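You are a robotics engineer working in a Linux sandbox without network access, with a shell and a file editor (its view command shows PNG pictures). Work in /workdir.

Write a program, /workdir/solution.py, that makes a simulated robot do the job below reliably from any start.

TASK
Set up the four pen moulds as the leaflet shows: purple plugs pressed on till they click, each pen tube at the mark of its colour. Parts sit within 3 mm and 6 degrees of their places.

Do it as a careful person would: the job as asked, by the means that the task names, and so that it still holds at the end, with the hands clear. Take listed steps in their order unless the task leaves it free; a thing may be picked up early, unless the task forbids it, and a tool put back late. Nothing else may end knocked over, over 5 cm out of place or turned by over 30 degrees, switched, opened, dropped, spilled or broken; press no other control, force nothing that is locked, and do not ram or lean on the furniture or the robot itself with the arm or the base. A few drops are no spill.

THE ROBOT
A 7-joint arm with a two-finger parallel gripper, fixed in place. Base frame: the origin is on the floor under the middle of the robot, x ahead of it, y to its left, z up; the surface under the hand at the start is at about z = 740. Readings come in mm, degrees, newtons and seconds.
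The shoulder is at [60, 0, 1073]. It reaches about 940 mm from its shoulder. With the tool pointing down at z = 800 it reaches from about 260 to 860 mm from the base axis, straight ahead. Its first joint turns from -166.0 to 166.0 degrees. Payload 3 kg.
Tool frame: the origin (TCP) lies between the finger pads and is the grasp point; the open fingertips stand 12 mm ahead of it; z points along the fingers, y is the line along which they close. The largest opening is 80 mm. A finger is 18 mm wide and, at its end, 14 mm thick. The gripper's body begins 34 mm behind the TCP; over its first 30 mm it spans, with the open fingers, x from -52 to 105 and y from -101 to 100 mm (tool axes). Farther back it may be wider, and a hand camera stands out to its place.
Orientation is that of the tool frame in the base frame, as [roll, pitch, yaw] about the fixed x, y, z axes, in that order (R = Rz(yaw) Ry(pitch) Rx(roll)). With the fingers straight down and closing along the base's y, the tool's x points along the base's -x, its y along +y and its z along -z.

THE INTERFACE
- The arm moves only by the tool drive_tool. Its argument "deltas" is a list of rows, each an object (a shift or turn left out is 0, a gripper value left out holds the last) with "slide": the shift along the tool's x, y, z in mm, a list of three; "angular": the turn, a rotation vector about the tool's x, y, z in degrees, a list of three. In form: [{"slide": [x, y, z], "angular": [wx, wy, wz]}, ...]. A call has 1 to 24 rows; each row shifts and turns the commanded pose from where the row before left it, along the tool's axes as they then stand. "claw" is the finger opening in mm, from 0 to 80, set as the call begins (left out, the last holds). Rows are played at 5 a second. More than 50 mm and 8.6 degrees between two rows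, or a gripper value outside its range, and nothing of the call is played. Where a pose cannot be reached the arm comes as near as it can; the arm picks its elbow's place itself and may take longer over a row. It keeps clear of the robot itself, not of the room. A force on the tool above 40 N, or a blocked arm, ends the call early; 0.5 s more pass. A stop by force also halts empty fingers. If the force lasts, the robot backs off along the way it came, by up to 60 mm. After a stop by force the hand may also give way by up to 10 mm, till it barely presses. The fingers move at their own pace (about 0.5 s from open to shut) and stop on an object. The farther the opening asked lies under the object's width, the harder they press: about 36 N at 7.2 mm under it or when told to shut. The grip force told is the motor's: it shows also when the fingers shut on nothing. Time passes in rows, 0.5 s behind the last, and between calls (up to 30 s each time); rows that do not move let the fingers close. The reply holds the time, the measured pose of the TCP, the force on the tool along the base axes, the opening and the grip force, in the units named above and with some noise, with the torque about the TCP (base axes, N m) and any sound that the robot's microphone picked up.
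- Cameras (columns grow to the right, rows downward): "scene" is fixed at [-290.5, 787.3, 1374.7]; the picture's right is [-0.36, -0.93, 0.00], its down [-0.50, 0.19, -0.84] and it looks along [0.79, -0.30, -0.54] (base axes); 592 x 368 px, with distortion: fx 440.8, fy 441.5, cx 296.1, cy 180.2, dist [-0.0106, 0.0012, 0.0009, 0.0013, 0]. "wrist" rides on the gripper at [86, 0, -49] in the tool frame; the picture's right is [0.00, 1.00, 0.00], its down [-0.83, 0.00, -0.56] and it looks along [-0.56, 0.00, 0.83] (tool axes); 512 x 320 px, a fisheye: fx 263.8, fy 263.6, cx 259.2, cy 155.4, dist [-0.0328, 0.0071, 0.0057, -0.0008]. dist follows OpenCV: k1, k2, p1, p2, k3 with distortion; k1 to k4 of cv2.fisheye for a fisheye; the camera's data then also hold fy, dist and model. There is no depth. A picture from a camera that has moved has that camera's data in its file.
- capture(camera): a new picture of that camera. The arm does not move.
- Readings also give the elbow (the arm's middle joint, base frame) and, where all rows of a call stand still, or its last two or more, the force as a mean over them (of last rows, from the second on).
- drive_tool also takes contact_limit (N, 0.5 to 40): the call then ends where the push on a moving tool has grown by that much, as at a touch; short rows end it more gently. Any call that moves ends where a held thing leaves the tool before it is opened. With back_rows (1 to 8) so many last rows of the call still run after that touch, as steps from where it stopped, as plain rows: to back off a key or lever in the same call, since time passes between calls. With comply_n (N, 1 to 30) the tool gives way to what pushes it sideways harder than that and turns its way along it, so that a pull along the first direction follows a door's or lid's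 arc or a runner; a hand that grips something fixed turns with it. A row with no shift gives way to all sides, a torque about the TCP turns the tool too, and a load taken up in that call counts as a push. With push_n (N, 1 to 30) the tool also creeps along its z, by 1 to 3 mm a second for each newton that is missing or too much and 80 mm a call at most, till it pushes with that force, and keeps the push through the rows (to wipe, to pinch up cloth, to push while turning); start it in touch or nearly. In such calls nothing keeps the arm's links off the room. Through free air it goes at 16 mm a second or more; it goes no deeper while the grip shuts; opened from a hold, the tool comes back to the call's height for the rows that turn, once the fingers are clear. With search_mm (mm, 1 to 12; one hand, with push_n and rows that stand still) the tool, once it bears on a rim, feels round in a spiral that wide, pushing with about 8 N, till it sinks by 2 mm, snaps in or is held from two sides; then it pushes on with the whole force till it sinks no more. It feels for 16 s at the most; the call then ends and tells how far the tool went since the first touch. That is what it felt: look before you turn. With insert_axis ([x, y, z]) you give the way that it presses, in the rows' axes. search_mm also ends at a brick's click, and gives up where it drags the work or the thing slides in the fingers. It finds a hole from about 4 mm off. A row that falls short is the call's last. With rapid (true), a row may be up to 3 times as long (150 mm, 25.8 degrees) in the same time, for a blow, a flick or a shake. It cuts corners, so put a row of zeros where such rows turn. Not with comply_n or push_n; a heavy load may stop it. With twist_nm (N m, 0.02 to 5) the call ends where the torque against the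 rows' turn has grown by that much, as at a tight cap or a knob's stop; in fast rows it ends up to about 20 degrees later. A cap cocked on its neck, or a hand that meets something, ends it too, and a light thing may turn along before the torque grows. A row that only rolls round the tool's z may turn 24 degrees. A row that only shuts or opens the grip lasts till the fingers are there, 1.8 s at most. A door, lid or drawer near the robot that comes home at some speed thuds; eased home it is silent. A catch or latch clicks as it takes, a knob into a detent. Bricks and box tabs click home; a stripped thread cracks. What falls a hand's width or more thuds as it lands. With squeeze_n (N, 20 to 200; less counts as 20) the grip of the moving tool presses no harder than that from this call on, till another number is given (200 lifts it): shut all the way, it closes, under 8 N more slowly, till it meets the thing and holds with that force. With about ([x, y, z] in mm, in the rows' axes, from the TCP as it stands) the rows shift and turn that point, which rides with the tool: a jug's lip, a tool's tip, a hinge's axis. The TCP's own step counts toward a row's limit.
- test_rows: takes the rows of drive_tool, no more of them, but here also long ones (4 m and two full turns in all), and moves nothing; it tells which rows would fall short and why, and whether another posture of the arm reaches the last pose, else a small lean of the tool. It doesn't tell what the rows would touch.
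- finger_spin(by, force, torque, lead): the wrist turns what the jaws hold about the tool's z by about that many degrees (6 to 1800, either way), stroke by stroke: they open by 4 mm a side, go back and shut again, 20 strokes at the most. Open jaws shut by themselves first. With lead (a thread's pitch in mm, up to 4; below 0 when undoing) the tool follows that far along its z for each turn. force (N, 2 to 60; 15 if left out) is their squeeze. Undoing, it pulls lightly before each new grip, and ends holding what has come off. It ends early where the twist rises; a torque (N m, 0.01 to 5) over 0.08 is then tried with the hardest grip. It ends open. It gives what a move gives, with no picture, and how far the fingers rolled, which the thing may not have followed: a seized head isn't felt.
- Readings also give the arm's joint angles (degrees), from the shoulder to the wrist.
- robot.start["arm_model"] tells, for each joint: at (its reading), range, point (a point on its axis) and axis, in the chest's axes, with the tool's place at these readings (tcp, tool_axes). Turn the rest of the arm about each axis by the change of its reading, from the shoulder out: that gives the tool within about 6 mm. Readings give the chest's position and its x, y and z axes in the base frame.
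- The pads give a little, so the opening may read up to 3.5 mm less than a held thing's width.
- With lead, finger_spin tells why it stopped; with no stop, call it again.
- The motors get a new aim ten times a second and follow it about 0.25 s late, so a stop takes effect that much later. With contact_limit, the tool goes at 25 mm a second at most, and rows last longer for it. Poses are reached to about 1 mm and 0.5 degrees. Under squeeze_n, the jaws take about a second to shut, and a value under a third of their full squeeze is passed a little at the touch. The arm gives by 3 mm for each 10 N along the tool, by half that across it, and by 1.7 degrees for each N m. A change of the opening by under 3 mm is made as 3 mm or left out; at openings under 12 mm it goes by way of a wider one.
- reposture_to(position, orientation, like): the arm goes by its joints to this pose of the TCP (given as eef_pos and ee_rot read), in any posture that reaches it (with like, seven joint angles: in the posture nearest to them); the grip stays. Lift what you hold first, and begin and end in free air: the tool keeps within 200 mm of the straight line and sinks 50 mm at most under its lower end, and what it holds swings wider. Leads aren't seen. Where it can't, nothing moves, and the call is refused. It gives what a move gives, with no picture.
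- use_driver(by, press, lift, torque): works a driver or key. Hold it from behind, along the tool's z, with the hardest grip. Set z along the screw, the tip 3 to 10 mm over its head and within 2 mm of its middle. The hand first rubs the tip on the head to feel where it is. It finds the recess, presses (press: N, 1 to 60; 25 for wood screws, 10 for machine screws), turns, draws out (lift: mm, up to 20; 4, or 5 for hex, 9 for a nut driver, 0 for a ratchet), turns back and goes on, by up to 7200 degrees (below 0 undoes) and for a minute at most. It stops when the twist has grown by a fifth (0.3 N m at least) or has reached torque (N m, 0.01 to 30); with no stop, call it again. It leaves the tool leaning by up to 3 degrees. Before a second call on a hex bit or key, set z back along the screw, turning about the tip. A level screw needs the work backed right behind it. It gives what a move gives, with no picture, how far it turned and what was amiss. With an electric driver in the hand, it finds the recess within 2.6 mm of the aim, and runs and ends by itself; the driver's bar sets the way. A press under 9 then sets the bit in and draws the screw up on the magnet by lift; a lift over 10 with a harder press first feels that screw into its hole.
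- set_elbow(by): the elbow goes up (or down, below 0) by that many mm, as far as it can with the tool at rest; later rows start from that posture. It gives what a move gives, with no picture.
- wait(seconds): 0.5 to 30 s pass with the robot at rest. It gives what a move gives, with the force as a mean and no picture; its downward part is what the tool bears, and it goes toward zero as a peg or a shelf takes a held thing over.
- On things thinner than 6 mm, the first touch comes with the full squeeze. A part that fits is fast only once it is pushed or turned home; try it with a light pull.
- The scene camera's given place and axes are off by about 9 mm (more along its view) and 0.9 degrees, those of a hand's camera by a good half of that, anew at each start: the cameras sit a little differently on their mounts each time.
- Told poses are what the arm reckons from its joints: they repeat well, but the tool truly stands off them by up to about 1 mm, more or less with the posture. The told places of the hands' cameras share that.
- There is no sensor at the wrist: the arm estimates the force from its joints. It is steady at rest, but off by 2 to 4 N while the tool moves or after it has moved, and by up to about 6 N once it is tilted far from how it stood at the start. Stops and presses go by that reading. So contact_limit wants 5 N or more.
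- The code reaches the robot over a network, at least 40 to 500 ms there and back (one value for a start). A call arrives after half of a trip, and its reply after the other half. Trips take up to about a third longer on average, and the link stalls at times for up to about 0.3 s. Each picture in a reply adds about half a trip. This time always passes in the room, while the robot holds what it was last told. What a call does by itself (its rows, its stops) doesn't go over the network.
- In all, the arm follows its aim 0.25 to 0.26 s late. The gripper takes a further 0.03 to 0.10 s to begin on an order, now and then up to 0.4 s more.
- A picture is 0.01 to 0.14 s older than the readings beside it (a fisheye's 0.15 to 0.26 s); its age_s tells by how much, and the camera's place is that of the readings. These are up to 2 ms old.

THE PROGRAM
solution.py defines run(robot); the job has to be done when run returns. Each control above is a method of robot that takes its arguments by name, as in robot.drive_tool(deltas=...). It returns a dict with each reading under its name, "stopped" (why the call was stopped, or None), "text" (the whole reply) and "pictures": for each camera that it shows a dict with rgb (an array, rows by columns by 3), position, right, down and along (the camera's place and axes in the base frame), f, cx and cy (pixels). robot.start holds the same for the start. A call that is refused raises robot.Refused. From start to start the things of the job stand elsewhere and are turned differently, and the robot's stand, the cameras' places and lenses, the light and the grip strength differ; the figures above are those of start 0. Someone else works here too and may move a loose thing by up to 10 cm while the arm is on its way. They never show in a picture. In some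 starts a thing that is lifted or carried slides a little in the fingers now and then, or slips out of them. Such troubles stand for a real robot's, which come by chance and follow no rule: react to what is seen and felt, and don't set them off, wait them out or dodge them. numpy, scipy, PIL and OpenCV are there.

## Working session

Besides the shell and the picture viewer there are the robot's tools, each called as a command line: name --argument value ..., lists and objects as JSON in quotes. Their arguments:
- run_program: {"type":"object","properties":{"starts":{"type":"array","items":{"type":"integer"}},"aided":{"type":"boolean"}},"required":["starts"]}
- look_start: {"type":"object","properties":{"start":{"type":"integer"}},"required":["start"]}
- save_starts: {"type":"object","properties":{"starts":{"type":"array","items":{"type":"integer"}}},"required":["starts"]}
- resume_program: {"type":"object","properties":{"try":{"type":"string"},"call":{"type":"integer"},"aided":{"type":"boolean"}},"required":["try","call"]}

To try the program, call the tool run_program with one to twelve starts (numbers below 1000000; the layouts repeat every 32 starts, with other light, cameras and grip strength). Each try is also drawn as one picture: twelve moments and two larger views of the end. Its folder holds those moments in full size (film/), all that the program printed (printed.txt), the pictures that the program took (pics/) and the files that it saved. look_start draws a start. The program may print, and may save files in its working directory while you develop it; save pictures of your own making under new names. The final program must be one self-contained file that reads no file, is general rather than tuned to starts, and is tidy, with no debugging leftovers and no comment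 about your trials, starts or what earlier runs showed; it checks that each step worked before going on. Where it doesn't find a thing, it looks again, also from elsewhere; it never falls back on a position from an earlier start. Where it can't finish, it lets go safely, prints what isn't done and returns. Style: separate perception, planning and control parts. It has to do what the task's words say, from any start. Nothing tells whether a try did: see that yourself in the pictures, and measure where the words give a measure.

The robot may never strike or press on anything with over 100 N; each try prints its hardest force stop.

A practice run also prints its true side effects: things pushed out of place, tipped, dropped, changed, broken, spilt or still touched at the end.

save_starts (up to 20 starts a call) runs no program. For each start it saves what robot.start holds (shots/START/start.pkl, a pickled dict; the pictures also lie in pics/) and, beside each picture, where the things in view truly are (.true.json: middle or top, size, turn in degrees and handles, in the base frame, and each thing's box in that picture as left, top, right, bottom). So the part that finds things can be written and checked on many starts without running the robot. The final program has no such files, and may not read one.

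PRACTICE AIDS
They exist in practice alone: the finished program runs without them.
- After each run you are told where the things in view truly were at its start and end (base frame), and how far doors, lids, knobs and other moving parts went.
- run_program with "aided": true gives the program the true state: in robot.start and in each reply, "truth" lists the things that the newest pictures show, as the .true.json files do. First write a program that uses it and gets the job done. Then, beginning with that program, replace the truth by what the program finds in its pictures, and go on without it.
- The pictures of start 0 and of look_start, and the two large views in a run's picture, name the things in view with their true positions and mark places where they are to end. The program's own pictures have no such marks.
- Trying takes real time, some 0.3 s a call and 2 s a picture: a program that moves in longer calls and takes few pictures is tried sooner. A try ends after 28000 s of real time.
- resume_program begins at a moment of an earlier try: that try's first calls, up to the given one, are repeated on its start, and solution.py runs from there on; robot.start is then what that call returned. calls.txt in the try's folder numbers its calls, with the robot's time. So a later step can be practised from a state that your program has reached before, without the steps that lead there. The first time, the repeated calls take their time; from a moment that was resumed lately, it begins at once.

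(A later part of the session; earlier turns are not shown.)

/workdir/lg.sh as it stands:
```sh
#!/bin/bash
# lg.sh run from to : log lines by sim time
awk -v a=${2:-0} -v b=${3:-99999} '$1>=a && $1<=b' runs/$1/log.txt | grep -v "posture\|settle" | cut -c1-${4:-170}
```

View /workdir/runs/018_start7/film.png

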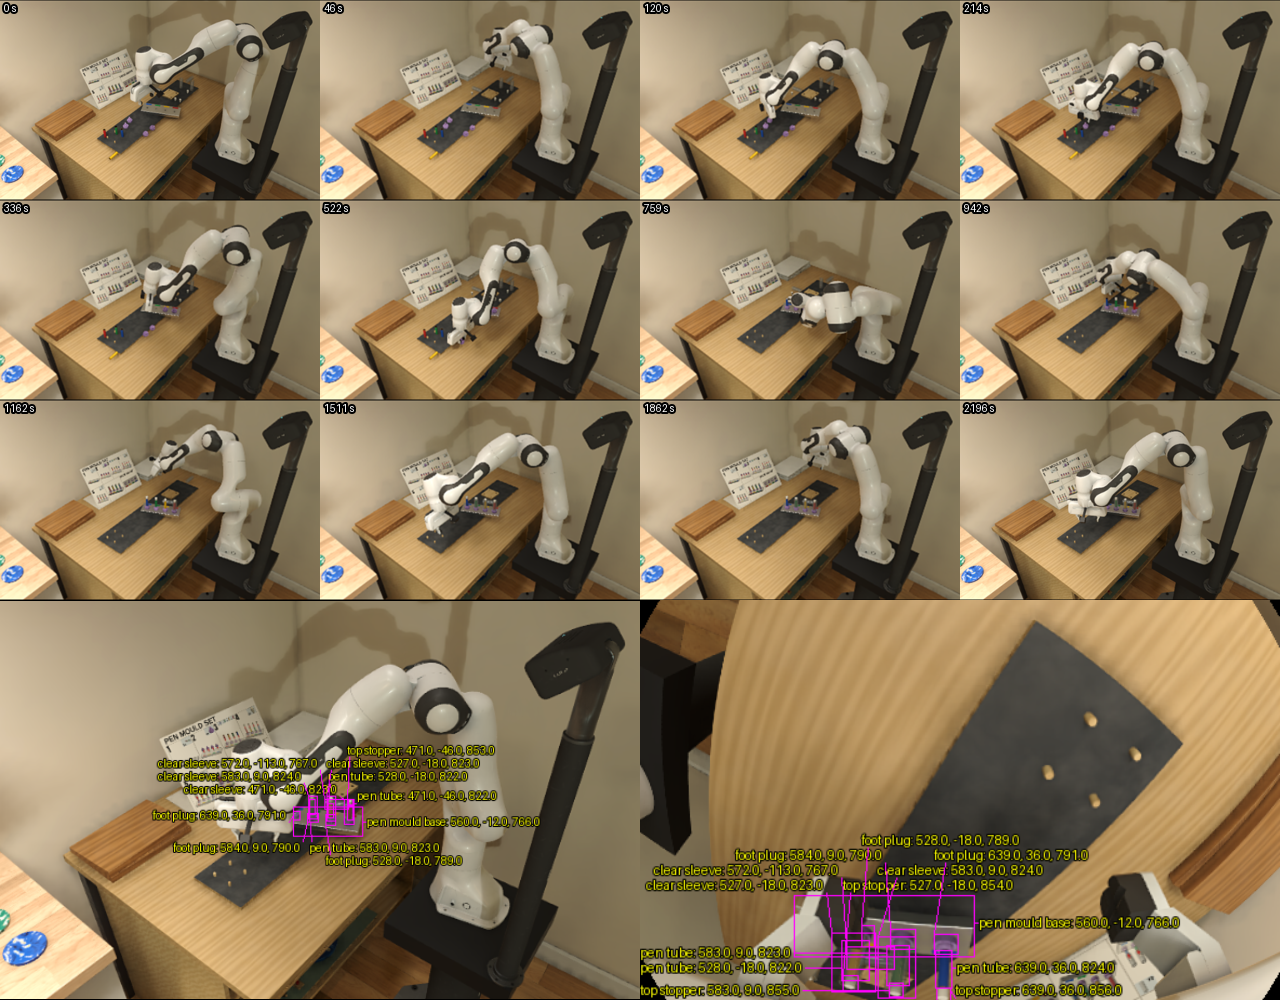

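```bash
cd /workdir && cat src/g_plan.py
```

```text
# ======================================================================================================
# Planning: grips, places and routes
# ======================================================================================================

TRAVEL_HEIGHT = 148.0       # of the hand's lowest point over the table: above a finished mould
GRIP_WIDTH = {"plug": 34.0, "tube": 15.0, "stopper": 15.0, "sleeve": 29.6}
GRIP_STRETCH = {"plug": (22.5, 34.0), "tube": (0, 60.0), "stopper": (0, 13.2), "sleeve": (0, 80.0)}
GRIP_DEPTHS = {"plug": (28.2,), "tube": (5, 12, 20, 29), "stopper": (-1, 5, 8, 11), "sleeve": (4, 11, 22, 36)}


@dataclass(eq=False)
class Grip:
    """How a part sits between the fingers: `held` is its pose in the tool's frame."""
    kind: str
    held: Pose
    width: float
    cost: float = 0.0
    can_mount: bool = True

    @property
    def slant(self):
        """The angle from the fingers to the part's foot, about the line along which they close."""
        return float(np.degrees(np.arctan2(self.held.axis[0], -self.held.axis[2])))

    @property
    def least_gap(self):
        """The narrowest that the fingers shut on it: the rubber parts give a long way."""
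        return self.width * (0.53 if self.kind in ("plug", "stopper") else 0.75)

    def points(self):
        return self.held.to_world(SHAPES[self.kind].surface(8.0))

    def outline(self):
        """Points on the hand and on the part, with some room for it to slide."""
        return np.vstack([hand_points(self.width, self.width + 10), self.points, self.points - 10 * self.held.axis])

    def with_part_at(self, held):
        """The same grip with the part elsewhere in the hand; the pads keep it between them and square."""
        R = turn([0, np.degrees(np.arctan2(held.axis[0], held.axis[2])), 0])
        return Grip(self.kind, Pose(held.p * (1, 0, 1), R), self.width, self.cost, self.can_mount)

    def tool_for(self, tool, target):
        """The pose of the tool, as like `tool` as can be, that has the held part at the target."""
        return (tool @ self.held).laid_on(target) @ self.held.inverse()

    @property
    def stops_short(self):
        """How far above its seat a stopper is let go, so that the fingers stay above the tube."""
        if self.kind != "stopper":
            return 0.0
        tips = self.held.to_local([(x, 0, FINGERTIP) for x in (-FINGER_HALF, FINGER_HALF)])[:, 2]
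        return max(SHAPES["stopper"].half - STOPPER_HEAD.length + 1.5 - tips.min(), 0.0)


def held_pose(shape, slant, below_top, ahead):
    """A part whose axis crosses the tool's z `ahead` of the TCP, `below_top` under the part's top."""
    R = turn([0, 180 - slant, 0])
    return Pose(ahead * UP - (shape.half - below_top) * R[:, 2], R)


@functools.lru_cache(None)
def make_grip(kind, slant, below_top, ahead):
    """The grip with its cost, or None where the pads hold too little or the part meets the hand."""
    shape = SHAPES[kind]
    grip = Grip(kind, held_pose(shape, slant, below_top, ahead), GRIP_WIDTH[kind], can_mount=kind != "plug")
    line = grip.held.to_world(np.outer(shape.half - np.arange(*GRIP_STRETCH[kind], 0.5), UP))
    touch = 0.5 * np.count_nonzero((np.abs(line[:, 0]) < FINGER_HALF) & (line[:, 2] > PAD_BACK) & (line[:, 2] < FINGERTIP))
    points = grip.points
    if touch < 5.5 or any(((points > np.array(low) - 2) & (points < np.array(high) + 2)).all(1).any()
                          for low, high in HAND_BOXES):
        return None
    grip.cost = 0.03 * max(13 - touch, 0) + 0.1 * max(9 - touch, 0) + 0.05 * grip.stops_short + 0.002 * abs(below_top - 14)
    grip.can_mount &= grip.stops_short < 6.5
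    return grip


# A plug is pressed on through the fingertips, which stand on its flange and hold its step.
PRESSING_GRIP = Grip("plug", held_pose(SHAPES["plug"], 0, 10.2, 0), 24.0)


@dataclass
class Reach:
    """A pose of the tool with the pose above it from which it is reached, and the joints up there."""
    pose: Pose
    above: Pose
    joints: np.ndarray
    opening: float
    cost: float


@dataclass
class Task:
    """Take `part` and mount it at `station`; with no station, set it down where it is handier."""
    part: Part
    grip: Grip
    pick: Reach
    station: int
    place: Reach

    @property
    def cost(self):
        return self.grip.cost + self.pick.cost + self.place.cost


class Planner:
    """Till the scene is known, it plans for an empty room."""

    def __init__(self, kinematics):
        self.kinematics, self.scene = kinematics, None
        self.failures = []      # poses of the tool at which a step went wrong

    def raised(self, pose, points):
        """The pose, lifted if need be till all the points are at travelling height."""
        table = self.scene.table if self.scene else TABLE_HEIGHT
        return pose.shifted(max(table + TRAVEL_HEIGHT - pose.to_world(points)[:, 2].min(), 0) * UP)

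    def reaches(self, poses, grips, obstacles, extra=0.0, most=120):
        """For each pose of the tool and its grip a Reach, or None where the arm or the room forbid it."""
        leans = np.array([angle_between(pose.axis, -UP) for pose in poses])
        costs, openings = np.full(len(poses), np.inf), np.zeros(len(poses))
        widths = np.array([grip.width for grip in grips])
        for width, (spare, price) in itertools.product(np.unique(widths), ((10, 0.0), (6, 0.35))):
            rows = np.flatnonzero((widths == width) & (costs > price))
            if len(rows):
                opening = width + (min(spare, 8) if width == PRESSING_GRIP.width else spare)
                cost = price + obstacles.hand_cost([poses[i] for i in rows], hand_points(width, opening))
                better = cost < costs[rows]
                costs[rows[better]], openings[rows[better]] = cost[better], opening
        costs += extra + 0.5 * (leans / 55) ** 2 + 0.002 * leans
        for failure in self.failures:
            costs += [0.5 * ((failure.R * pose.R).sum() > 2.8 and np.linalg.norm(failure.p - pose.p) < 20)
                      for pose in poses]
        result, order = [None] * len(poses), np.argsort(costs)[:np.isfinite(costs).sum()]
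        for first in range(0, len(order), most):
            rows = order[first:first + most]
            low, low_ok = self.kinematics.solve([poses[i] for i in rows])
            above = [self.raised(poses[i].shifted(30 * UP), grips[i].outline) for i in rows]
            high, high_ok = self.kinematics.solve(above, low)
            total = costs[rows] + self.kinematics.strain(low) + obstacles.arm_cost(self.kinematics, low)
            for n in np.flatnonzero(low_ok & high_ok & np.isfinite(total)):
                result[rows[n]] = Reach(poses[rows[n]], above[n], high[n], openings[rows[n]], total[n])
            if sum(reach is not None for reach in result) > most / 2:
                break
        return result

    # ---- taking a part -------------------------------------------------------------------------------

    def grips(self, part):
        """Poses of the tool, with their grips, from which the fingers could close on a part."""
        shape, upright = part.shape, abs(part.pose.axis[2]) > 0.97
        spins = np.arange(0, 360, 15.0) if upright else np.add.outer((0, 180), (0, -12, 12, -24, 24)).ravel()
        slants = (0, -15, 15, -30, 30, -45, 45) if upright else np.arange(-135, 136, 7.5)
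        if upright and part.pose.axis[2] < 0 and not shape.bore:
            slants = (180, -165, 165, -150, 150, -135, 135)
        for axis, spin in itertools.product([part.pose.axis, -part.pose.axis][:1 + bool(shape.bore)], spins):
            bearing = np.degrees(np.arctan2(axis[1], axis[0])) if not upright else self.scene.board.heading
            level = frame_along(axis) @ turn((bearing + spin) * UP)
            frame = Pose(part.pose.p, level)
            if part.kind == "plug" and part.tilt < 50:
                yield frame @ PRESSING_GRIP.held.inverse(), PRESSING_GRIP
            for slant in slants:
                R = level @ turn([0, slant - 180, 0])
                if R[2, 2] > -0.45:
                    continue
                for below_top in GRIP_DEPTHS[part.kind]:
                    spot = part.pose.p + (shape.half - below_top) * axis
                    floor = (shape.feelers @ part.pose.R.T)[:, 2].min() + part.pose.p[2]
                    corner = FINGER_HALF * abs(R[2, 0]) + (GRIP_WIDTH[part.kind] / 2 + 19) * abs(R[2, 1])
                    least = FINGERTIP + (spot[2] - floor - 1.3 - corner) / R[2, 2]
                    ahead = max(np.ceil(2 * least) / 2, 0.0 if slant == 0 else 3.0)
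                    grip = make_grip(part.kind, slant, below_top, ahead) if ahead < 16 else None
                    if grip:
                        yield frame @ grip.held.inverse(), grip

    def picks(self, part, skip=(), near=None, mounting=False):
        """The best way to reach the part with each grip, the cheapest first."""
        options = [(pose, grip) for pose, grip in self.grips(part) if grip.can_mount or not mounting]
        if not options:
            return []
        poses, grips = zip(*options)
        extra = np.array([0.3 * abs(pose.R[2, 1]) * (grip is not PRESSING_GRIP) for pose, grip in options])
        if near is not None:
            extra += [0.3 * min(np.linalg.norm(rotvec_of(near.R.T @ pose.R)) / 40, 1.5) for pose in poses]
        prior = np.array([grip.cost + mounting * 0.5 * (grip.slant / 55) ** 2 for grip in grips])
        best = {}
        for grip, reach in zip(grips, self.reaches(poses, grips, Obstacles(self.scene, part.pose.p, [part, *skip]),
                                                   extra + prior)):
            if reach and (grip not in best or reach.cost < best[grip].cost):
                best[grip] = reach
        ranked = sorted(best.items(), key=lambda item: item[1].cost)
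        for grip, reach in ranked:
            reach.cost -= prior[grips.index(grip)]
        return ranked

    def with_room(self, part, pose, grip, opening):
        """The pose, lifted a little if the open hand needs that; None if there is no room for it."""
        poses = [pose.shifted(lift * UP) for lift in (0, 0.7, 1.4, 2.1)]
        free = np.isfinite(Obstacles(self.scene, pose.p, [part]).hand_cost(poses, hand_points(grip.width, opening)))
        return poses[free.argmax()] if free.any() else None

    def just_above(self, part, pose):
        """The pose, lifted till the fingertips are clear of the part's top."""
        top = part.pose.to_world(part.shape.feelers)[:, 2].max()
        tips = pose.to_world(box_corners((-FINGER_HALF, -30, 0), (FINGER_HALF, 30, FINGERTIP)))[:, 2].min()
        return pose.shifted((top + 16 - tips) * UP)

    # ---- putting it somewhere ------------------------------------------------------------------------

    def mounting(self, grip, station, obstacles):
        """The best way to hold a gripped part at its seat, or None."""
        seat = self.scene.seat(grip.kind, station).shifted(grip.stops_short * self.scene.base.axis)
        poses = [seat.nudged(np.r_[np.zeros(5), spin]) @ grip.held.inverse() for spin in np.arange(0, 360, 15.0)]
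        radial = unit(seat.p * (1, 1, 0))
        extra = np.array([0.03 * (1 - abs(pose.R[:, 1] @ self.scene.base.R[:, 1])) + 0.03 * (pose.R[:, 0] @ radial)
                          for pose in poses])
        return min(filter(None, self.reaches(poses, [grip] * len(poses), obstacles, extra)),
                   key=lambda reach: reach.cost, default=None)

    def around_station(self, station, skip):
        return Obstacles(self.scene, self.scene.pin(station).p, [*skip, *self.scene.stack(station).values()])

    def free_spots(self, part, away_from=None):
        """Places on and just before the board with room around them, the handiest first."""
        scene = self.scene
        spots = scene.board.to_world([(x, y, 0) for x in (-155, -45, 0, 45) for y in range(-360, 361, 40)])
        spots[:, 2] = scene.ground(spots)
        disc = np.array([(r * np.cos(a), r * np.sin(a), 0) for r in (15, 30, 44) for a in np.arange(0, 6.28, 0.3)])
        level = (scene.ground(spots[:, None] + disc) == spots[:, 2:]).all(1) & (spots[:, 2] < scene.board.p[2] + 1)
        pegs = scene.fixtures[scene.grid.index(spots[:, None] + disc)].any(1)
        others = np.array([other.pose.p for other in scene.parts if other is not part] + [scene.base.p])
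        room = np.linalg.norm((spots[:, None] - others)[..., :2], axis=2).min(1)
        costs = np.abs(np.linalg.norm(spots[:, :2], axis=1) - 560) / 250 + np.maximum(150 - room, 0) / 60
        costs += (0.5 if part.shape.clear and part.tilt > 45 else -0.3) * (spots[:, 2] > scene.table + 1)
        if away_from is not None:
            costs += np.maximum(260 - np.linalg.norm((spots - away_from)[:, :2], axis=1), 0) / 40
        return [spots[i] for i in np.argsort(costs) if level[i] and not pegs[i] and room[i] > 60]

    def setting_down(self, part, grip, spot, obstacles):
        """The best way to leave a gripped part at a spot: a plug as upright as can be, else top to the robot."""
        if part.kind == "plug":
            tilts = {tilt: (tilt / 40) ** 2 for tilt in range(-48, 49, 8)}
        elif part.tilt < 20 or part.shape.bore and part.tilt > 160:
            tilts = {0: 0.0}
        else:
            tilts = {sign * tilt: abs(tilt - 90) / 20 for sign in (-1, 1) for tilt in (70, 90, 110)}
        poses, extra = [], []
        for tilt, heading in itertools.product(tilts, np.arange(0, 360, 30.0)):
            R = hand_axes(heading, tilt - grip.slant)
            if abs(tilt - grip.slant) > 70:
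                continue
            points = part.shape.feelers @ (R @ grip.held.R).T
            pose = Pose(spot + (0.3 - points[:, 2].min()) * UP - R @ grip.held.p, R)
            tips = pose.to_world([(x, 0, FINGERTIP) for x in (-FINGER_HALF, FINGER_HALF)])[:, 2].min()
            poses.append(pose.shifted(max(spot[2] + 1.3 - tips, 0) * UP))
            outward = (R @ grip.held.axis) @ unit(spot * (1, 1, 0))
            extra.append(tilts[tilt] + 0.8 * (part.kind != "plug" and abs(tilt) > 45) * (1 + outward))
        reaches = self.reaches(poses, [grip] * len(poses), obstacles, np.array(extra)) if poses else []
        return min(filter(None, reaches), key=lambda reach: reach.cost, default=None)

    # ---- whole tasks ---------------------------------------------------------------------------------

    def stations_for(self, part):
        scene = self.scene
        ready = [k for k in range(4) if len(scene.stack(k)) == ORDER.index(part.kind)]
        return [k for k in ready if part.kind != "tube" or k == part.colour]

    def mount_task(self, part, skip=(), near=None, stations=None):
        """The best way to take a part straight to its seat, or None."""
        picks = self.picks(part, skip, near, mounting=True)
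        for station in (stations or self.stations_for(part)) if picks else ():
            obstacles, tasks = self.around_station(station, [part, *skip]), []
            for grip, pick in picks[:25]:
                place = self.mounting(grip, station, obstacles)
                if place:
                    tasks.append(Task(part, grip, pick, station, place))
                if len(tasks) == 4 or tasks and tasks[0].cost < 0.3:
                    break
            if tasks:
                return min(tasks, key=lambda task: task.cost)
        return None

    def move_task(self, part, near=None, away_from=None, skip=()):
        """The best way to take a part and set it down again where it is easier to take or out of the way."""
        picks = self.picks(part, skip, near)
        if part.kind == "plug" and part.tilt > 50:
            picks = sorted(picks, key=lambda item: item[1].cost + abs(item[0].slant) / 20)
        for spot in self.free_spots(part, away_from)[:4] if picks else ():
            obstacles = Obstacles(self.scene, spot, [part])
            tasks = [Task(part, grip, pick, None, self.setting_down(part, grip, spot, obstacles))
                     for grip, pick in picks[:7]]
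            tasks = [task for task in tasks if task.place]
            if tasks:
                return min(tasks, key=lambda task: task.cost)
        return None

    def unblocking_task(self, part):
        """Set aside a loose part that stands in the way of this one."""
        others = [other for other in self.scene.loose() if other is not part]
        wanted = self.mount_task(part, others) or self.move_task(part, skip=others)
        if wanted is None:
            return None
        for reach in (wanted.pick, wanted.place):
            hand = reach.pose.to_world(np.vstack([hand_points(wanted.grip.width, reach.opening), wanted.grip.points]))
            gaps = [np.linalg.norm(hand[:, None] - other.pose.to_world(other.shape.probes), axis=2).min()
                    for other in others]
            for gap, other in sorted(zip(gaps, others), key=lambda item: item[0]):
                task = self.move_task(other, away_from=reach.pose.p) if gap < 14 else None
                if task:
                    return task
        return None

    def next_task(self, parts, near=None):
        """The easiest of the parts to mount; failing that, a move that makes one of them easier.
        With `near`, grips are preferred for which the tool is turned like that."""
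        best = None
        for part in sorted(parts, key=lambda part: (part.score < 0.5, 20 < part.tilt < 160, -part.pose.p[2] // 6,
                                                    np.linalg.norm(part.pose.p[:2]))):
            task = self.mount_task(part, near=near)
            if task and (best is None or task.cost < best.cost):
                best = task
            if best and best.cost < (0.4 if best.part.tilt < 20 else 1.3):
                break
        if best and best.cost < 3.0:
            return best
        moves = (self.move_task(part, near) for part in parts if part.moves < 3)
        for task in itertools.chain(moves, map(self.unblocking_task, parts)):
            if task and (best is None or task.pick.cost < 1.5):
                return task
        return best

    # ---- looking and travelling ----------------------------------------------------------------------

    def travel_cost(self):
        """A function that gives the cost of each pose, with its joints, for a hand with these points."""
        if self.scene is None:
            return lambda poses, joints, points: np.zeros(len(poses))
        obstacles = Obstacles(self.scene)
        return lambda poses, joints, points: (obstacles.hand_cost(poses, points)
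                                              + obstacles.arm_cost(self.kinematics, joints))

    def viewpoints(self, poses, points):
        """For each wished pose the nearest one, toward the robot, that is high enough and can be reached."""
        cost_of, result = self.travel_cost(), []
        for pose in poses:
            pose = self.raised(pose, points)
            tries = [pose.shifted(-pull * unit(pose.p * (1, 1, 0))) for pull in range(0, 301, 25)]
            joints, ok = self.kinematics.solve(tries)
            ok &= (self.kinematics.strain(joints) < 0.2) & (cost_of(tries, joints, points) < 0.7)
            if ok.any():
                result.append((tries[ok.argmax()], joints[ok.argmax()]))
        return result

    def route(self, start, goal, points):
        """Poses at travelling height from one set of joint angles to another, clear of the room's things."""
        cost_of, best = self.travel_cost(), None
        middle = (start + goal) / 2
        drawn_in = [np.r_[middle[0], middle[1] - pull, middle[2], min(middle[3] + pull, 150), middle[4:]]
                    for pull in (15, 30, 45)]
        for via in [middle] + drawn_in:
            count = int(np.abs(np.array([via - start, goal - via])).max() / 7) + 1
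            joints = np.vstack([np.linspace(start, via, count + 1)[1:], np.linspace(via, goal, count + 1)[1:-1]])
            poses = [self.raised(Pose(p, R), points) for p, R in zip(*self.kinematics.forward(joints)[:2])]
            cost = np.minimum(cost_of(poses, joints, points), 10).mean()
            if best is None or cost < best[0] - 0.1:
                best = (cost, poses)
            if cost < 0.35:
                break
        return best[1]
```

```bash
cd /workdir && cat src/i_look.py src/j_hand.py src/k_job.py
```

```text
# ======================================================================================================
# Control: looking about
# ======================================================================================================

# Poses of the tool over the board: x, y, z, heading and lean.
NEAR_ROW = [(-150, y, 220, 0, -15) for y in (400, 200, 0, -200, -400)]
FAR_ROW = [(60, -370, 225, 0, -12), (20, -280, 210, -80, 0), (60, -160, 225, 0, -12), (60, 60, 225, 0, -12),
           (60, 300, 225, 0, -12), (0, 320, 210, 80, 0)]
SIDE_ROWS = [(-110, y, 210, heading, 0) for heading, ys in ((60, (380, 140, -100, -340)), (-60, (-380, -140, 100, 340)))
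             for y in ys]

# Views of a point: heading from the robot's bearing to it, lean and the camera's distance.
ALL_ROUND = [(110, 0, 220), (90, -25, 220), (50, 10, 230), (0, -25, 210), (0, 15, 250), (-50, 10, 230),
             (-80, -25, 220), (-90, 0, 220)]
THREE_SIDES = [(55, 0, 230), (0, -15, 230), (-55, 0, 230)]
TWO_SIDES = [(35, 10, 200), (-35, 10, 200)]


class Lookout:
    """Carries the hand's camera about and keeps the scene up to date."""

    def __init__(self, arm, planner):
        self.arm, self.planner = arm, planner

    @property
    def scene(self):
        return self.planner.scene

    def tour(self, poses, **options):
        """A picture from each pose, beginning at the nearer end."""
        stops = self.planner.viewpoints(poses, self.arm.outline)
        if stops and np.abs(stops[-1][1] - self.arm.joints).sum() < np.abs(stops[0][1] - self.arm.joints).sum():
            stops.reverse()
        views = []
        for pose, joints in stops:
            try:
                self.arm.travel(pose, joints, **options)
            except Trouble:
                continue
            views.append(self.arm.look())
        if not views:
            raise Trouble("there is nowhere to look from")
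        return views

    def sweep(self, board, stops):
        return self.tour([Pose(board.to_world(stop[:3]), hand_axes(board.heading + stop[3], stop[4]))
                          for stop in stops], claw=80)

    def circle(self, point, angles, **options):
        bearing = np.degrees(np.arctan2(point[1], point[0]))
        return self.tour([self.arm.looking_at(point, bearing + heading, lean, distance)
                          for heading, lean, distance in angles], **options)

    def find_scene(self):
        """Find the board, the base and the parts, and calibrate the hand's camera on the way."""
        height = TABLE_HEIGHT + BOARD_HEIGHT
        board = find_board([View(self.arm.robot.capture(camera="scene")["pictures"]["scene"], Calibration())], height)
        views = self.sweep(board, NEAR_ROW)
        views += self.sweep(find_board(views, height), FAR_ROW)
        board = find_board(views, height)
        base = find_base(board, views)
        if base is None:
            raise Trouble("the base is not to be seen")
        base, fit = calibrate(base, self.circle(base.p, ALL_ROUND), views)
        if fit.support < BASE_SUPPORT:
            self.arm.calibration = Calibration()
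            raise Trouble("the base is not seen clearly")
        self.planner.scene = Scene(fit_board(board, views)[0], base, views)
        self._take_stock(views)

    def survey(self, stops):
        """Look over the whole work place again."""
        views = self.sweep(self.scene.board, stops)
        self.scene.board = fit_board(self.scene.board, views, (3, 3, 0, 0, 0, 0.5), (6, 3, 2))[0]
        self.check_base(views)
        self._take_stock(views)

    def _take_stock(self, views):
        scene = self.scene
        scene.parts = [part for part in scene.parts if part.station is not None] + find_all_loose(scene, views)
        scene.map_clutter(views)

    def check_base(self, views):
        """Follow the base where it has rocked or shifted; search for it where it is gone."""
        scene = self.scene
        base, fit = fit_base(scene.base, views, (2, 2, 1, 1, 1, 1), (5, 3, 2, 2))
        if fit.support < BASE_SUPPORT:
            views = self.circle(scene.base.p, THREE_SIDES)
            base = find_base(scene.board, views)
            if base is not None:
                base, fit = fit_base(base, self.circle(base.p, THREE_SIDES), (6, 6, 3, 3, 3, 3), (12, 8, 5, 3, 2, 2))
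        if fit.support < BASE_SUPPORT:
            raise Trouble("the base is not to be seen")
        scene.move_base(base)

    def locate(self, part):
        """Look for a loose part around its last place, from several sides. True if it is found."""
        scene = self.scene
        views = self.circle(np.r_[part.pose.p[:2], scene.board.p[2]], THREE_SIDES, claw=80)
        pose, score = find_again(scene, views, part, 130.0)
        if score > LEAST_SCORE:
            part.pose, part.score, part.seen_near = pose, score, True
        return score > LEAST_SCORE

    def inspect(self, part):
        """How far above its seat a mounted part stands; None if it is not there."""
        height = height_over_seat(self.scene, [self.arm.look()], part)
        for angles in (TWO_SIDES, THREE_SIDES):
            if height is not None and height < SEATED:
                break
            views = self.circle(part.pose.p, angles)
            self.check_base(views)
            height = height_over_seat(self.scene, views, part)
        return height

    def doubtful(self, parts):
        """Those of the mounted parts that a look round the base does not show on their seats."""
        views = self.circle(self.scene.base.p + 40 * UP, THREE_SIDES, claw=80)
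        self.check_base(views)
        heights = [height_over_seat(self.scene, views, part) for part in parts]
        return [part for part, height in zip(parts, heights) if height is None or height > SEATED]


# ======================================================================================================
# Control: taking, mounting and setting down
# ======================================================================================================

# Where to try a part that meets a rim: along the hand's line of sight, where the eye is least sure, and across.
PECKS = [(0, 0), (-2, 0), (2, 0), (0, 2), (0, -2), (-4, 0), (4, 0), (-3, 3), (3, -3), (3, 3), (-3, -3)]
PUSH = {"plug": 30.0, "tube": 11.0, "stopper": 11.0, "sleeve": 11.0}    # N
PAST_RIM = {"tube": 8.5, "stopper": 6.0, "sleeve": 40.0}                # this near its seat, a part stays on
ROCKING = 16.0      # how far a base that overhangs the board may give


class Hand:
    """Carries out the planner's tasks, checking each step by eye and by touch."""

    def __init__(self, arm, planner, lookout):
        self.arm, self.planner, self.lookout = arm, planner, lookout
        self.studied = {}       # a part that was looked at but not touched, with the pictures of it

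    @property
    def scene(self):
        return self.planner.scene

    def take(self, task):
        """Grip the task's part and lift it. False if a close look shows that another plan is needed."""
        arm, part, pick, grip = self.arm, task.part, task.pick, task.grip
        views, self.studied = self.studied.get(part, []), {}
        arm.travel(pick.above, pick.joints, claw=float(pick.opening))
        views.append(arm.look())
        arm.lower(self.planner.just_above(part, pick.pose))
        views.append(arm.look())
        seen, score = find_again(self.scene, views, part, 20.0)
        if score < LEAST_SCORE:
            raise Trouble(f"the {part} is not where it was")
        part.pose, part.score = seen, score
        if part.shape.bore and seen.axis @ (pick.pose @ grip.held).axis < 0:
            seen = seen.nudged(np.array([0, 0, 0, 180, 0, 0]))
        planned = grip.tool_for(pick.pose, seen)
        goal = self.planner.with_room(part, planned, grip, pick.opening) if planned.near(pick.pose, 10, 12) else None
        if goal is None:
            self.studied = {part: views}
            return False
        arm.settle(self.planner.just_above(part, goal))
        arm.feel(goal, pace=3.0)
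        if not arm.pose.near(goal, 3.0, 2.0):
            raise Trouble(f"the fingers do not get round the {part}")
        if not arm.close_on(grip.with_part_at(arm.pose.inverse() @ seen)):
            arm.open_to(pick.opening)
            raise Trouble(f"the fingers have missed the {part}")
        arm.rise()
        return True

    def watch_hold(self):
        """A picture with the held part left out, and how far that has slid; None if it has swung round."""
        arm, view = self.arm, self.arm.look()
        grip = arm.grip
        squash = arm.gap / grip.width if arm.gap < 0.8 * grip.width else 1.0
        slide = slide_in_hand(SHAPES[grip.kind], grip.held, view, squash) if arm.gap > grip.least_gap else None
        held = grip.held.shifted(-(slide or 0) * grip.held.axis)
        view.hide(silhouette(view, Part(grip.kind, view.tool @ held), 2.0))
        return view, slide

    def mount(self, part, station):
        """Put the held part on its seat and let go."""
        arm, pecks = self.arm, PECKS[:5]
        for _ in range(3):
            place = self._go_above(part, station, arm.grip)
            goal = self._line_up(part, station, place.pose)
            if goal is None:
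                self.lookout.check_base(self.lookout.circle(self.scene.base.p, THREE_SIDES))
            elif self._insert(part.kind, goal, pecks):
                part.station, part.pose = station, self.scene.seat(part.kind, station)
                arm.open_to(place.opening)
                arm.rise()
                return
            elif pecks is PECKS:
                break
            else:
                pecks = PECKS
        raise Trouble(f"the {part} does not go on")

    def reseat(self, part, height):
        """Take hold of a part on its mould, and put it on again if it stands high. False if none is there."""
        arm = self.arm
        grip = PRESSING_GRIP if part.kind == "plug" else make_grip(part.kind, 0, GRIP_DEPTHS[part.kind][1], 0.0)
        place = self._go_above(part, part.station, grip)
        arm.open_to(place.opening)
        arm.lower(place.pose.shifted(height * self.scene.base.axis))
        there = arm.close_on(grip)
        if there and height > SEATED:
            station, part.station = part.station, None
            self._insert(part.kind, place.pose, PECKS)
            part.station = station
        arm.open_to(place.opening)
        arm.rise()
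        return there

    def _go_above(self, part, station, grip):
        place = self.planner.mounting(grip, station, self.planner.around_station(station, [part]))
        if place is None:
            raise Trouble(f"the {part} cannot be mounted as it is held")
        self.arm.travel(place.above, place.joints)
        return place

    def _line_up(self, part, station, goal):
        """Come down till the held part is just over its place. Gives the tool's pose with the part seated,
        or None if the base is not where it was."""
        arm, scene, doubts = self.arm, self.scene, 0
        for step in range(5):
            view, slide = self.watch_hold()
            doubts = doubts + 1 if slide is None else 0
            if doubts > 1 and part.moves < 3:
                raise Trouble(f"the {part} has swung round in the fingers")
            if slide:
                arm.grip = arm.grip.with_part_at(arm.grip.held.shifted(-slide * arm.grip.held.axis))
            if not follow_base(scene, view):
                return None
            seat = scene.seat(part.kind, station)
            last, goal = goal, arm.grip.tool_for(goal, seat.shifted(arm.grip.stops_short * seat.axis))
            if step and doubts != 1 and goal.near(last, 1.5, 1.5):
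                return goal
            hover = ENTRY[part.kind] - arm.grip.stops_short + (35 if doubts == 1 else 10)
            arm.move(goal.shifted(hover * seat.axis), pace=10.0, contact_limit=TOUCH)
        raise Trouble(f"the {part} does not keep still over its place")

    def _insert(self, kind, goal, pecks):
        """Lower the part to its seat, trying round about where it meets a rim. A plug has to click.
        True if the part is on."""
        arm, axis, sideways = self.arm, self.scene.base.axis, goal.R[:, 1]
        short = arm.grip.stops_short
        clear = ENTRY[kind] - short + 3.5
        for tries, (along, across) in enumerate(pecks):
            target = goal.shifted(along * np.cross(sideways, axis) + across * sideways)
            if arm.feel(target.shifted(clear * axis), pace=5.0):
                arm.settle(target.shifted(clear * axis))
            clicks, idle = arm.clicks, arm.force
            arm.feel(target.shifted(-0.5 * axis))
            left = (arm.pose.p - goal.p) @ axis
            if kind == "plug":
                arm.push(axis, left + ROCKING, PUSH[kind], idle)
            elif left > 2.5:
                arm.push(axis, left - 1.5, PUSH[kind], idle)
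            left = (arm.pose.p - goal.p) @ axis
            arm.ease_off(axis)
            if arm.clicks > clicks if kind == "plug" else left < max((4.5 if tries < 2 else PAST_RIM[kind]) - short, 2):
                return True
            clear = max(clear, left + 4) if kind == "plug" else left + 4
            arm.move(target.shifted(clear * axis), pace=5.0)
        return False

    def set_down(self, part, place=None):
        """Leave the held part at the planned place, or at any free one."""
        arm, planner = self.arm, self.planner
        for spot in [] if place else planner.free_spots(part)[:8]:
            place = place or planner.setting_down(part, arm.grip, spot, Obstacles(self.scene, spot, [part]))
        if place is None:
            raise Trouble(f"there is nowhere to leave the {part}")
        arm.travel(place.above, place.joints)
        arm.move(place.pose.shifted(15 * UP), pace=10.0, contact_limit=TOUCH)
        if not arm.stopped:
            arm.feel(place.pose)
        arm.ease_off(UP)
        part.pose, part.moves = arm.pose @ arm.grip.held, part.moves + 1
        arm.open_to(place.opening)
        arm.rise()

    def let_go(self):
        """Lower what is held till it touches whatever is below, and leave it there."""
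        arm = self.arm
        lowest = arm.pose.to_world(arm.outline)[:, 2].min()
        arm.feel(arm.pose.shifted((self.scene.table - lowest) * UP), pace=5.0)
        arm.ease_off(UP)
        arm.open_to(arm.grip.width + 10)


# ======================================================================================================
# The job
# ======================================================================================================

MOST_STEPS = 70
MOST_SETBACKS = 8       # in a row, with nothing mounted in between


class Job:
    def __init__(self, robot):
        self.planner = Planner(Kinematics(robot.start))
        self.arm = Arm(robot, self.planner)
        self.lookout = Lookout(self.arm, self.planner)
        self.hand = Hand(self.arm, self.planner, self.lookout)
        self.part, self.reviewed, self.surveys = None, 0, 0

    @property
    def scene(self):
        return self.planner.scene

    def work(self):
        setbacks = 0
        for _ in range(MOST_STEPS):
            try:
                if self.scene is None:
                    self.lookout.find_scene()
                elif self.part:
                    self.recover()
                elif self.reviewed < self.scene.layers():
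                    self.review()
                elif self.reviewed == len(ORDER):
                    return
                elif self.step(ORDER[self.reviewed]):
                    setbacks = 0
            except Trouble as trouble:
                print(f"Setback: {trouble}.")
                self.planner.failures.append(self.arm.pose)
                setbacks += 1
                if setbacks > MOST_SETBACKS:
                    return

    def step(self, kind):
        """Mount one part of a sort, or prepare for that. True if a part was mounted."""
        parts = [part for part in self.scene.loose() if part.kind == kind]
        task = self.planner.next_task(parts, self.arm.pose if self.hand.studied else None)
        unsure = [part for part in parts if not part.seen_near]
        if unsure and (task is None or task.station is None):
            if not all([self.lookout.locate(part) for part in unsure]):
                self.survey()
                raise Trouble(f"a {kind} is not where it was")
            return False
        if task is None:
            self.survey()
            raise Trouble(f"no {kind} could be taken")
        self.part = task.part
        if not self.hand.take(task):
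            self.part = None
        elif task.station is None:
            self.hand.set_down(task.part, task.place)
        else:
            self.hand.mount(task.part, task.station)
            self.confirm(task.part)
        return task.part.station is not None

    def confirm(self, part):
        """See or else feel that a mounted part is on its seat, and put it right if it stands high."""
        self.part = part
        height = self.lookout.inspect(part)
        if (height is None or height > SEATED and part.kind != "plug") and not self.hand.reseat(part, height or 0.0):
            part.station = None
            raise Trouble(f"the {part} has not stayed at its place")
        self.part = None

    def review(self):
        """Check a whole step of the leaflet before the next one is begun."""
        for part in self.lookout.doubtful([part for part in self.scene.parts if part.kind == ORDER[self.reviewed]
                                           and part.station is not None]):
            self.confirm(part)
        self.reviewed += 1

    def recover(self):
        """Put down what is held, and find out where the base and the part last handled have got to."""
        self.arm.rise()
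        if self.arm.grip:
            self.hand.set_down(self.part)
        part, self.part = self.part, None
        if part.station is None and not self.lookout.locate(part):
            self.survey()

    def survey(self):
        self.lookout.survey(NEAR_ROW + FAR_ROW + SIDE_ROWS * (self.surveys % 2))
        self.surveys += 1

    def finish(self):
        """Let go, take the hand clear and tell what is left undone."""
        for action in (lambda: self.hand.set_down(self.part), self.hand.let_go):
            with contextlib.suppress(Trouble):
                if self.arm.grip:
                    action()
        with contextlib.suppress(Trouble):
            self.arm.rise()
        left = [f"{COLOURS[station]} mould: {kind}" for kind in ORDER for station in range(4)
                if self.scene is None or kind not in self.scene.stack(station)]
        print("Not done: " + "; ".join(left) if left else "All four moulds are set up.")


def run(robot):
    job = Job(robot)
    job.work()
    job.finish()
```

```bash
cd /workdir && ./lg.sh 018_start7 975 1440 200; cat dev.py; cat dbg.py
```

```text
  981 c505    base v113 [ 0.1 -0.3  0.2  0.   0.1  0. ] 0.87 451
  981 c505    height v113 stopper 2 -0.8 3
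  981 c505    height v113 stopper 0 -1.2 3
  981 c505    height v113 stopper 1 -0.8 3
  981 c505    height v113 stopper 3 -0.7 3
  981 c505 TASK sleeve tilt 0 at [ -70. -366.] r644 -> 0 slant 0 lean 0/0 cost 0.0+0.0+0.0 open 39
  995 c511    again v115 sleeve 1.52 [-0.5  0.   0.2] tilt 0 err [-0.1  0.8  0.3] tilt 0
 1001 c513    feel [ 0.4  0.1 -0.9] F [0.5 1.3 1. ] ang 0.1
 1003 c514    gap 28.7
 1008 c516    stopped: stopped in row 7: the held thing left the tool; the commanded pose is now the measured one [-1.2, -0.4, 0.5] 0.0
 1008 c516     heard: thud [-1.2, -0.4, 0.5]
 1008 c516 TROUBLE the part has slipped out of the fingers
 1023 c524    elbow 32 [ -3.  20. -31. 122.  15.  41.  45.]
 1024 c526    again v118 sleeve 0.06 [ 22.8 125.9  -0.1] tilt 0 err [-60.3 105.7   0.2] tilt 0
 1080 c559    base v129 [-0.2  0.2  0.9  0.8 -0.   0.1] 0.82 992
 1080 c559 STOCK v129 sl0.92 sl0.76 sl0.72 sl0.62
 1080 c559 TASK sleeve tilt 0 at [  13. -345.] r704 -> 0 slant 0 lean 0/1 cost 0.0+0.0+0.0 open 39
 1098 c565    again v131 sleeve 1.38 [-0.2  0.2  0.4] tilt 0 err [0.1 0.6 0.3] tilt 0
 1104 c567    feel [ 0.1  0.3 -1.1] F [0.5 1.8 0.3] ang 0.3
 1105 c568    gap 29.0
 1112 c572    held v132 0.0 gap 29.0 sleeve true [-1.  -0.4 -0. ] tilt 1/1 
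 1112 c572    base v132 [-0.3  0.1  0.   0.   0.   0.1] 0.98 72
 1116 c575    held v133 0.0 gap 29.0 sleeve true [-0.6 -0.4  0.1] tilt 1/1 
 1116 c575    base v133 [0.1 0.  0.  0.  0.  0. ] 0.97 67
 1117 c576    feel [0.2 0.3 0.4] F [ 0.5 -0.4  2. ] ang 0.3
 1129 c579    feel [-0.3 -0.  -0.7] F [0.  1.1 3.4] ang 0.4
 1134 c583    height v134 sleeve 0 None 1
 1134 c583 TROUBLE there is nowhere to look from
 1134 c583 TASK sleeve tilt 89 at [ 142. -208.] r774 -> 1 slant -67 lean 22/66 cost 0.0+0.2+1.1 open 39
 1151 c590    again v136 sleeve 0.71 [-0.7 -0.1 -0.3] tilt 90 err [0.6 0.2 0.7] tilt 90
 1158 c593    feel [-0.4  0.3  0.1] F [-0.1  4.   2.6] ang 0.2
 1160 c594    gap 28.1
 1177 c600    held v137 0.0 gap 28.1 sleeve true [-0.2 -0.4  0.8] tilt 179/1 
 1177 c600    base v137 [0. 0. 0. 0. 0. 0.] 0.00 0
 1182 c603    held v138 0.0 gap 28.1 sleeve true [-0.5 -0.2  0.7] tilt 179/1 
 1182 c603    base v138 [0. 0. 0. 0. 0. 0.] 0.00 0
 1183 c604    feel [-0.5  0.8 -0.6] F [2.9 2.3 5.5] ang 0.1
 1196 c608    feel [ 0.8 -2.   7.4] F [1.8 3.1 5.9] ang 0.1
 1198 c610    push went 0.2 side [-0.2 -0.2] F [-0.9 -0.5 14.3]
 1202 c613    feel [ 1.1 -1.6 -0.6] F [1.3 2.1 3. ] ang 0.1
 1206 c616    feel [ 0.3 -0.6  0.7] F [3.9 2.3 5.8] ang 0.1
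 1211 c620    height v139 sleeve 1 None 1
 1222 c626    base v141 [ 0.6 -0.4 -0.4  0.3  0.1 -0.3] 0.81 298
 1222 c626    height v141 sleeve 1 None 2
 1235 c635    base v144 [-0.2  0.2  0.  -0.5  0.1 -0. ] 0.82 446
 1235 c635    height v144 sleeve 1 -0.6 3
 1235 c635 TASK sleeve tilt 89 at [  21. -479.] r784 -> 2 slant -59 lean 30/59 cost 0.0+0.2+0.9 open 39
 1251 c641    again v146 sleeve 0.74 [ 0.3 -0.1  0.5] tilt 90 err [0.8 0.1 0.2] tilt 90
 1257 c643    feel [-0.9 -0.7 -0. ] F [1.8 1.7 4.1] ang 0.4
 1258 c644    gap 28.4
 1274 c649    held v147 0.0 gap 28.4 sleeve true [-0.5 -1.3  1.1] tilt 179/0 
 1274 c649    base v147 [0. 0. 0. 0. 0. 0.] 0.00 0
 1277 c652    held v148 0.0 gap 28.4 sleeve true [-0.4 -0.6  0.4] tilt 179/0 
 1277 c652    base v148 [0. 0. 0. 0. 0. 0.] 0.00 0
 1279 c653    feel [-0.1 -0.7  0.2] F [2.8 1.7 5.4] ang 0.3
 1290 c656    feel [-0.  -2.1  8.8] F [2.5 0.8 4.8] ang 0.3
 1293 c658    push went 0.3 side [0.2 0.1] F [-2.1 -2.4 11.7]
 1296 c661    feel [ 0.8 -1.3 -0.8] F [2.9 0.7 2.6] ang 0.3
 1301 c664    feel [ 0.2 -0.8  0. ] F [1.6 0.8 4.2] ang 0.3
 1306 c668    height v149 sleeve 2 None 1
 1319 c673    elbow 46 [ 82. -10. -86. 145.  -6.  28. -36.]
 1320 c675    base v151 [ 0.1  0.3  0.3 -0.8  0.1 -0.1] 0.77 260
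 1320 c675    height v151 sleeve 2 -0.4 2
 1320 c675 TASK None
 1339 c683    elbow 32 [ 44.  12. -51. 137.  16.  36.  46.]
 1341 c685    again v154 sleeve 0.65 [ 1.4 -3.2 -0.2] tilt 90 err [ 0.   0.  -0.5] tilt 90
 1341 c685 TASK None
 1378 c705    elbow 35 [  4.  24. -33. 107.  16.  53.  44.]
 1437 c743    base v173 [-0.2 -0.2 -0.2  0.8 -0.3  0.2] 0.80 1722
 1437 c743 STOCK v173 sl0.74
 1437 c743 TROUBLE no sleeve could be taken
 1437 c743 TASK None
import pickle,glob,json,sys,time,os
_src=''.join(open(f).read() for f in sorted(glob.glob('/workdir/src/*.py')))
open('/tmp/_all.py','w').write(_src)
exec(compile(_src,'/tmp/_all.py','exec'))
np.set_printoptions(precision=2,suppress=True,linewidth=170)
def show(view,pts,col=(0,255,0),im=None,s=2,g=1.0):
    if im is None: im=cv2.resize(np.clip(view.rgb[:,:,::-1]*g,0,255).astype('uint8'),None,fx=s,fy=s,interpolation=cv2.INTER_CUBIC)
    for u in view.project(pts):
        if abs(u).max()<2000: cv2.circle(im,tuple(int(v) for v in np.round(((u+.5)*s-.5)*16)),10,col,-1,cv2.LINE_AA,4)
    return im
def grid(ims,cols,out='/workdir/v/a.png'):
    h=max(i.shape[0] for i in ims);w=max(i.shape[1] for i in ims)
    M=np.zeros(((len(ims)+cols-1)//cols*h,cols*w,3),np.uint8)
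    for k,i in enumerate(ims): M[k//cols*h:k//cols*h+i.shape[0],k%cols*w:k%cols*w+i.shape[1]]=i
    cv2.imwrite(out,M)
def crop(im,view,p,half,s=2,size=300):
    u=(view.project(np.array(p))+.5)*s; r=int(half*view.scale_at(np.array(p))*s)
    return cv2.resize(cv2.getRectSubPix(im,(2*r,2*r),(float(u[0]),float(u[1]))),(size,size),interpolation=cv2.INTER_CUBIC)
def load(path,cal=None):
    d=pickle.load(open(path+'/data.pkl','rb')); cal=cal or Calibration()
    V=[]
    for o in d['views']:
        v=View(o['pic'],cal,Pose(o['p'],o['R']),o['gap']); v.q=o['q']; v.name=o['name']; v.truth=o.get('truth'); V.append(v)
    return d,V,cal
RUNS={int(r.split('start')[1]):r for r in sorted(glob.glob('/workdir/runs/00[78]_start*'))}
def lcal(n):
    m,w,B,M=pickle.load(open('/workdir/cal.pkl','rb'))[n]
    d,V,cal=load(RUNS[n],Calibration(m.copy(),w)); return d,V,Pose(*B),Pose(*M)
def lrun(path):
    if isinstance(path,int): path=sorted(glob.glob('/workdir/runs/*_start%d'%path))[-1]
    d=pickle.load(open(path+'/data.pkl','rb')); cal=Calibration(*d['cal'])
    def view(i):
        o=d['views'][i]; v=View(o['pic'],cal,Pose(o['p'],o['R']),o['gap']); v.o=o; v.n=i
        v.grip=o['grip'] and Grip(o['grip'][0],Pose(*o['grip'][1:3]),o['grip'][3]); return v
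    def scene(i):
        s=d['views'][i]['scene']; sc=Scene.__new__(Scene); sc.board=Pose(*s['board']); sc.base=Pose(*s['base'])
        sc.parts=[Part(k,Pose(p,R),c,st,1) for k,c,st,p,R in s['parts']]; sc.grid=Grid(sc.board,-BOARD_HALF,BOARD_HALF+1,2.0)
        un=lambda b:np.unpackbits(b)[:np.prod(sc.grid.shape)].reshape(sc.grid.shape).astype(bool)
        sc.blocks,sc.fixtures=un(s['blocks']),un(s['fixtures']); sc.room=Grid(sc.board,(-460,-800),(520,800),5.0); sc.clutter=np.full(sc.room.shape,-100.0); return sc
    return d,view,scene
NAME={'plug':'foot plug','tube':'pen tube','stopper':'top stopper','sleeve':'clear sleeve'}
def redo(r):
    "re-run the first survey of a run offline"
    d=pickle.load(open(r+'/data.pkl','rb')); V=d['views']; cal=Calibration()
    n=min(j for j,o in enumerate(V) if o['name']!='tour') if V[0]['name']=='tour' else len(V)
    views=[View(o['pic'],cal,Pose(o['p'],o['R']),o['gap']) for o in V[:n]]
    s=V[n]['scene']; k=next(j for j in range(n) if np.linalg.norm(V[j]['p'][:2]-s['base'][0][:2])<200 and j>=9 and abs(np.linalg.norm(np.cross(views[j].told.axis,s['base'][0]-views[j].told.p)))<45 and j>=n-8)
    sw,cl=views[:k],views[k:]; board=find_board(sw,752.); base,fit=calibrate(find_base(board,sw),cl,sw)
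    sc=Scene(fit_board(board,sw)[0],base,sw)
    T={}
    for o in V[:n]:
        for t in o['truth'] or []: T[t['name'],tuple(np.round(np.array(t['centre'])/8))]=t
    return d,sc,sw,cl,list(T.values())
import pickle, time, traceback
_L=open('log.txt','w'); _V=[]; _S={}
np.set_printoptions(precision=1,suppress=True,linewidth=200)
def note(*a):
    print('%5.0f'%_S.get('t',0),'c%d'%_S.get('calls',0),*a,file=_L,flush=True)
def _wrap(owner,name,after=None,before=None):
    f=getattr(owner,name) if owner else globals()[name]
    def g(*a,**k):
        if before: before(*a,**k)
        r=f(*a,**k)
        if after: after(r,*a,**k)
        return r
    if owner: setattr(owner,name,g)
    else: globals()[name]=g
class _Rob:
    def __init__(s,r): s.r=r; s.start=r.start; s.Refused=r.Refused
    def __getattr__(s,n):
        def f(**k):
            _S['calls']=_S.get('calls',0)+1
            x=getattr(s.r,n)(**k); _S['t']=x.get('time_s',_S.get('t',0))
            if n=='capture': _S['pic']=x['pictures']; _S['truth']=x.get('truth')
            if n=='reposture_to': note('REPOSTURE')
            if n=='set_elbow': note('   elbow',round(k['by']),np.array(x['joint angles']).round())
            if x.get('stopped') and 'as much as was asked' not in x['stopped']: note('   stopped:',x['stopped'][:250],x.get('wrist_force'),x.get('finger_gap'))
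            for l in x['text'].splitlines():
                if l.startswith('heard'): note('   ',l,x.get('wrist_force'))
            return x
        return f
NAME={'plug':'foot plug','tube':'pen tube','stopper':'top stopper','sleeve':'clear sleeve'}
def _true(kind,p):
    T=[t for t in _S.get('truth') or [] if t['name']==NAME[kind]]
    if not T: return ''
    t=min(T,key=lambda t:np.linalg.norm(t['centre']-p)); return 'err %s tilt %s'%(p-t['centre'],t['tilt'])
def _inhand(S,h,v):
    kind=[k for k in SHAPES if SHAPES[k] is S][0]; w=v.tool@h
    T=[t for t in _S.get('truth') or [] if t['name']==NAME[kind]]
    if not T: return ''
    t=min(T,key=lambda t:np.linalg.norm(t['centre']-w.p)); e=v.tool.to_local(np.array(t['centre'],float))-h.p; a=angle_between(w.axis,UP)
    da=min(abs(t['tilt']-a),abs(180-t['tilt']-a))
    if np.linalg.norm(e)>45: return kind
    return '%s true %s tilt %d/%d %s'%(kind,e,t['tilt'],a,'OFF' if np.linalg.norm(e)>3 or da>4 else '')
def _snap(sc): return sc and dict(board=(sc.board.p,sc.board.R),base=(sc.base.p,sc.base.R),parts=[(p.kind,p.colour,p.station,p.pose.p,p.pose.R) for p in sc.parts],blocks=np.packbits(sc.blocks),fixtures=np.packbits(sc.fixtures))
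def _look(v,arm):
    pic=dict(_S['pic']['wrist']); v.n=len(_V); g=arm.grip
    _V.append(dict(name=traceback.extract_stack()[-3].name,pic=pic,p=arm.pose.p,R=arm.pose.R,gap=arm.gap,q=arm.joints,truth=_S['truth'],grip=g and (g.kind,g.held.p,g.held.R,g.width),scene=_snap(arm.planner.scene),call=_S['calls']))
_wrap(Arm,'look',_look)
def _trav(r,arm,goal,j,**k):
    d=np.abs(arm.joints-j).max()
    if d>35: note('   posture',j.round(),arm.joints.round())
_wrap(Arm,'travel',_trav)
_wrap(Arm,'settle',lambda r,arm,g,*a:note('   settle',arm.pose.p-g.p,'aim',arm.aim.p-g.p))
_wrap(Arm,'feel',lambda r,arm,g,**k:note('   feel',arm.pose.p-g.p,'F',arm.force,'ang %.1f'%arm.pose.apart(g)[1]))
_wrap(Arm,'push',lambda r,arm,ax,d,m,idle:note('   push went %.1f'%((_S['p0']-arm.pose.p)@ax),'side',(arm.pose.p-_S['p0'])[:2],'F',arm.force-idle),lambda arm,*a:_S.update(p0=arm.pose.p))
_wrap(Arm,'close_on',lambda r,arm,g:note('   gap',arm.gap))
_lean=lambda r:angle_between(r.pose.axis,-UP)
_wrap(Planner,'next_task',lambda T,P,parts,near:note('TASK',T and '%s tilt %d at %s r%d -> %s slant %d lean %d/%d cost %.1f+%.1f+%.1f open %d'%(T.part,T.part.tilt,P.scene.board.to_local(T.part.pose.p)[:2].round(),np.hypot(*T.part.pose.p[:2]),T.station,T.grip.slant,_lean(T.pick),_lean(T.place),T.grip.cost,T.pick.cost,T.place.cost,T.pick.opening)))
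_wrap(None,'find_again',lambda r,sc,V,part,*a:note('   again v%d'%V[-1].n,part,'%.2f'%r[1],r[0].p-part.pose.p,'tilt %.0f'%angle_between(r[0].axis,UP),_true(part.kind,r[0].p)))
_wrap(None,'slide_in_hand',lambda r,S,h,v,q:note('   held v%d'%v.n,r and 'SLID %.1f'%r if r is not None else 'SWUNG','gap',v.gap,_inhand(S,h,v)))
_wrap(None,'fit_base',lambda r,B,V,*a,**k:note('   base v%d'%V[-1].n,r[1].x[:6],'%.2f'%r[1].support,r[1].count))
_wrap(None,'height_over_seat',lambda r,sc,V,p:note('   height v%d'%V[-1].n,p.kind,p.station,r if r is None else round(r,1),len(V)))
_wrap(None,'find_all_loose',lambda r,sc,V:note('STOCK v%d'%V[-1].n,' '.join('%s%.2f'%(p.kind[:2],p.score) for p in r)))
_wrap(Hand,'reseat',before=lambda h,p,x:note('RESEAT',p,x))
_ti=Trouble.__init__
def _tinit(s,m): note('TROUBLE',m); _ti(s,m)
Trouble.__init__=_tinit
_run=run
def run(robot):
    t=time.time(); _J=[]
    _wrap(Job,'work',before=lambda j:_J.append(j))
    try: _run(_Rob(robot))
    except Exception: note(traceback.format_exc()); print(traceback.format_exc()[-600:])
    finally:
        c=_J[0].arm.calibration
        pickle.dump(dict(views=_V,start=robot.start,cal=(c.mount,c.white)),open('data.pkl','wb'))
        print('real %.0fs cpu %.0fs sim %.0fs calls %d pics %d'%(time.time()-t,time.process_time(),_S.get('t',0),_S['calls'],len(_V)))
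```

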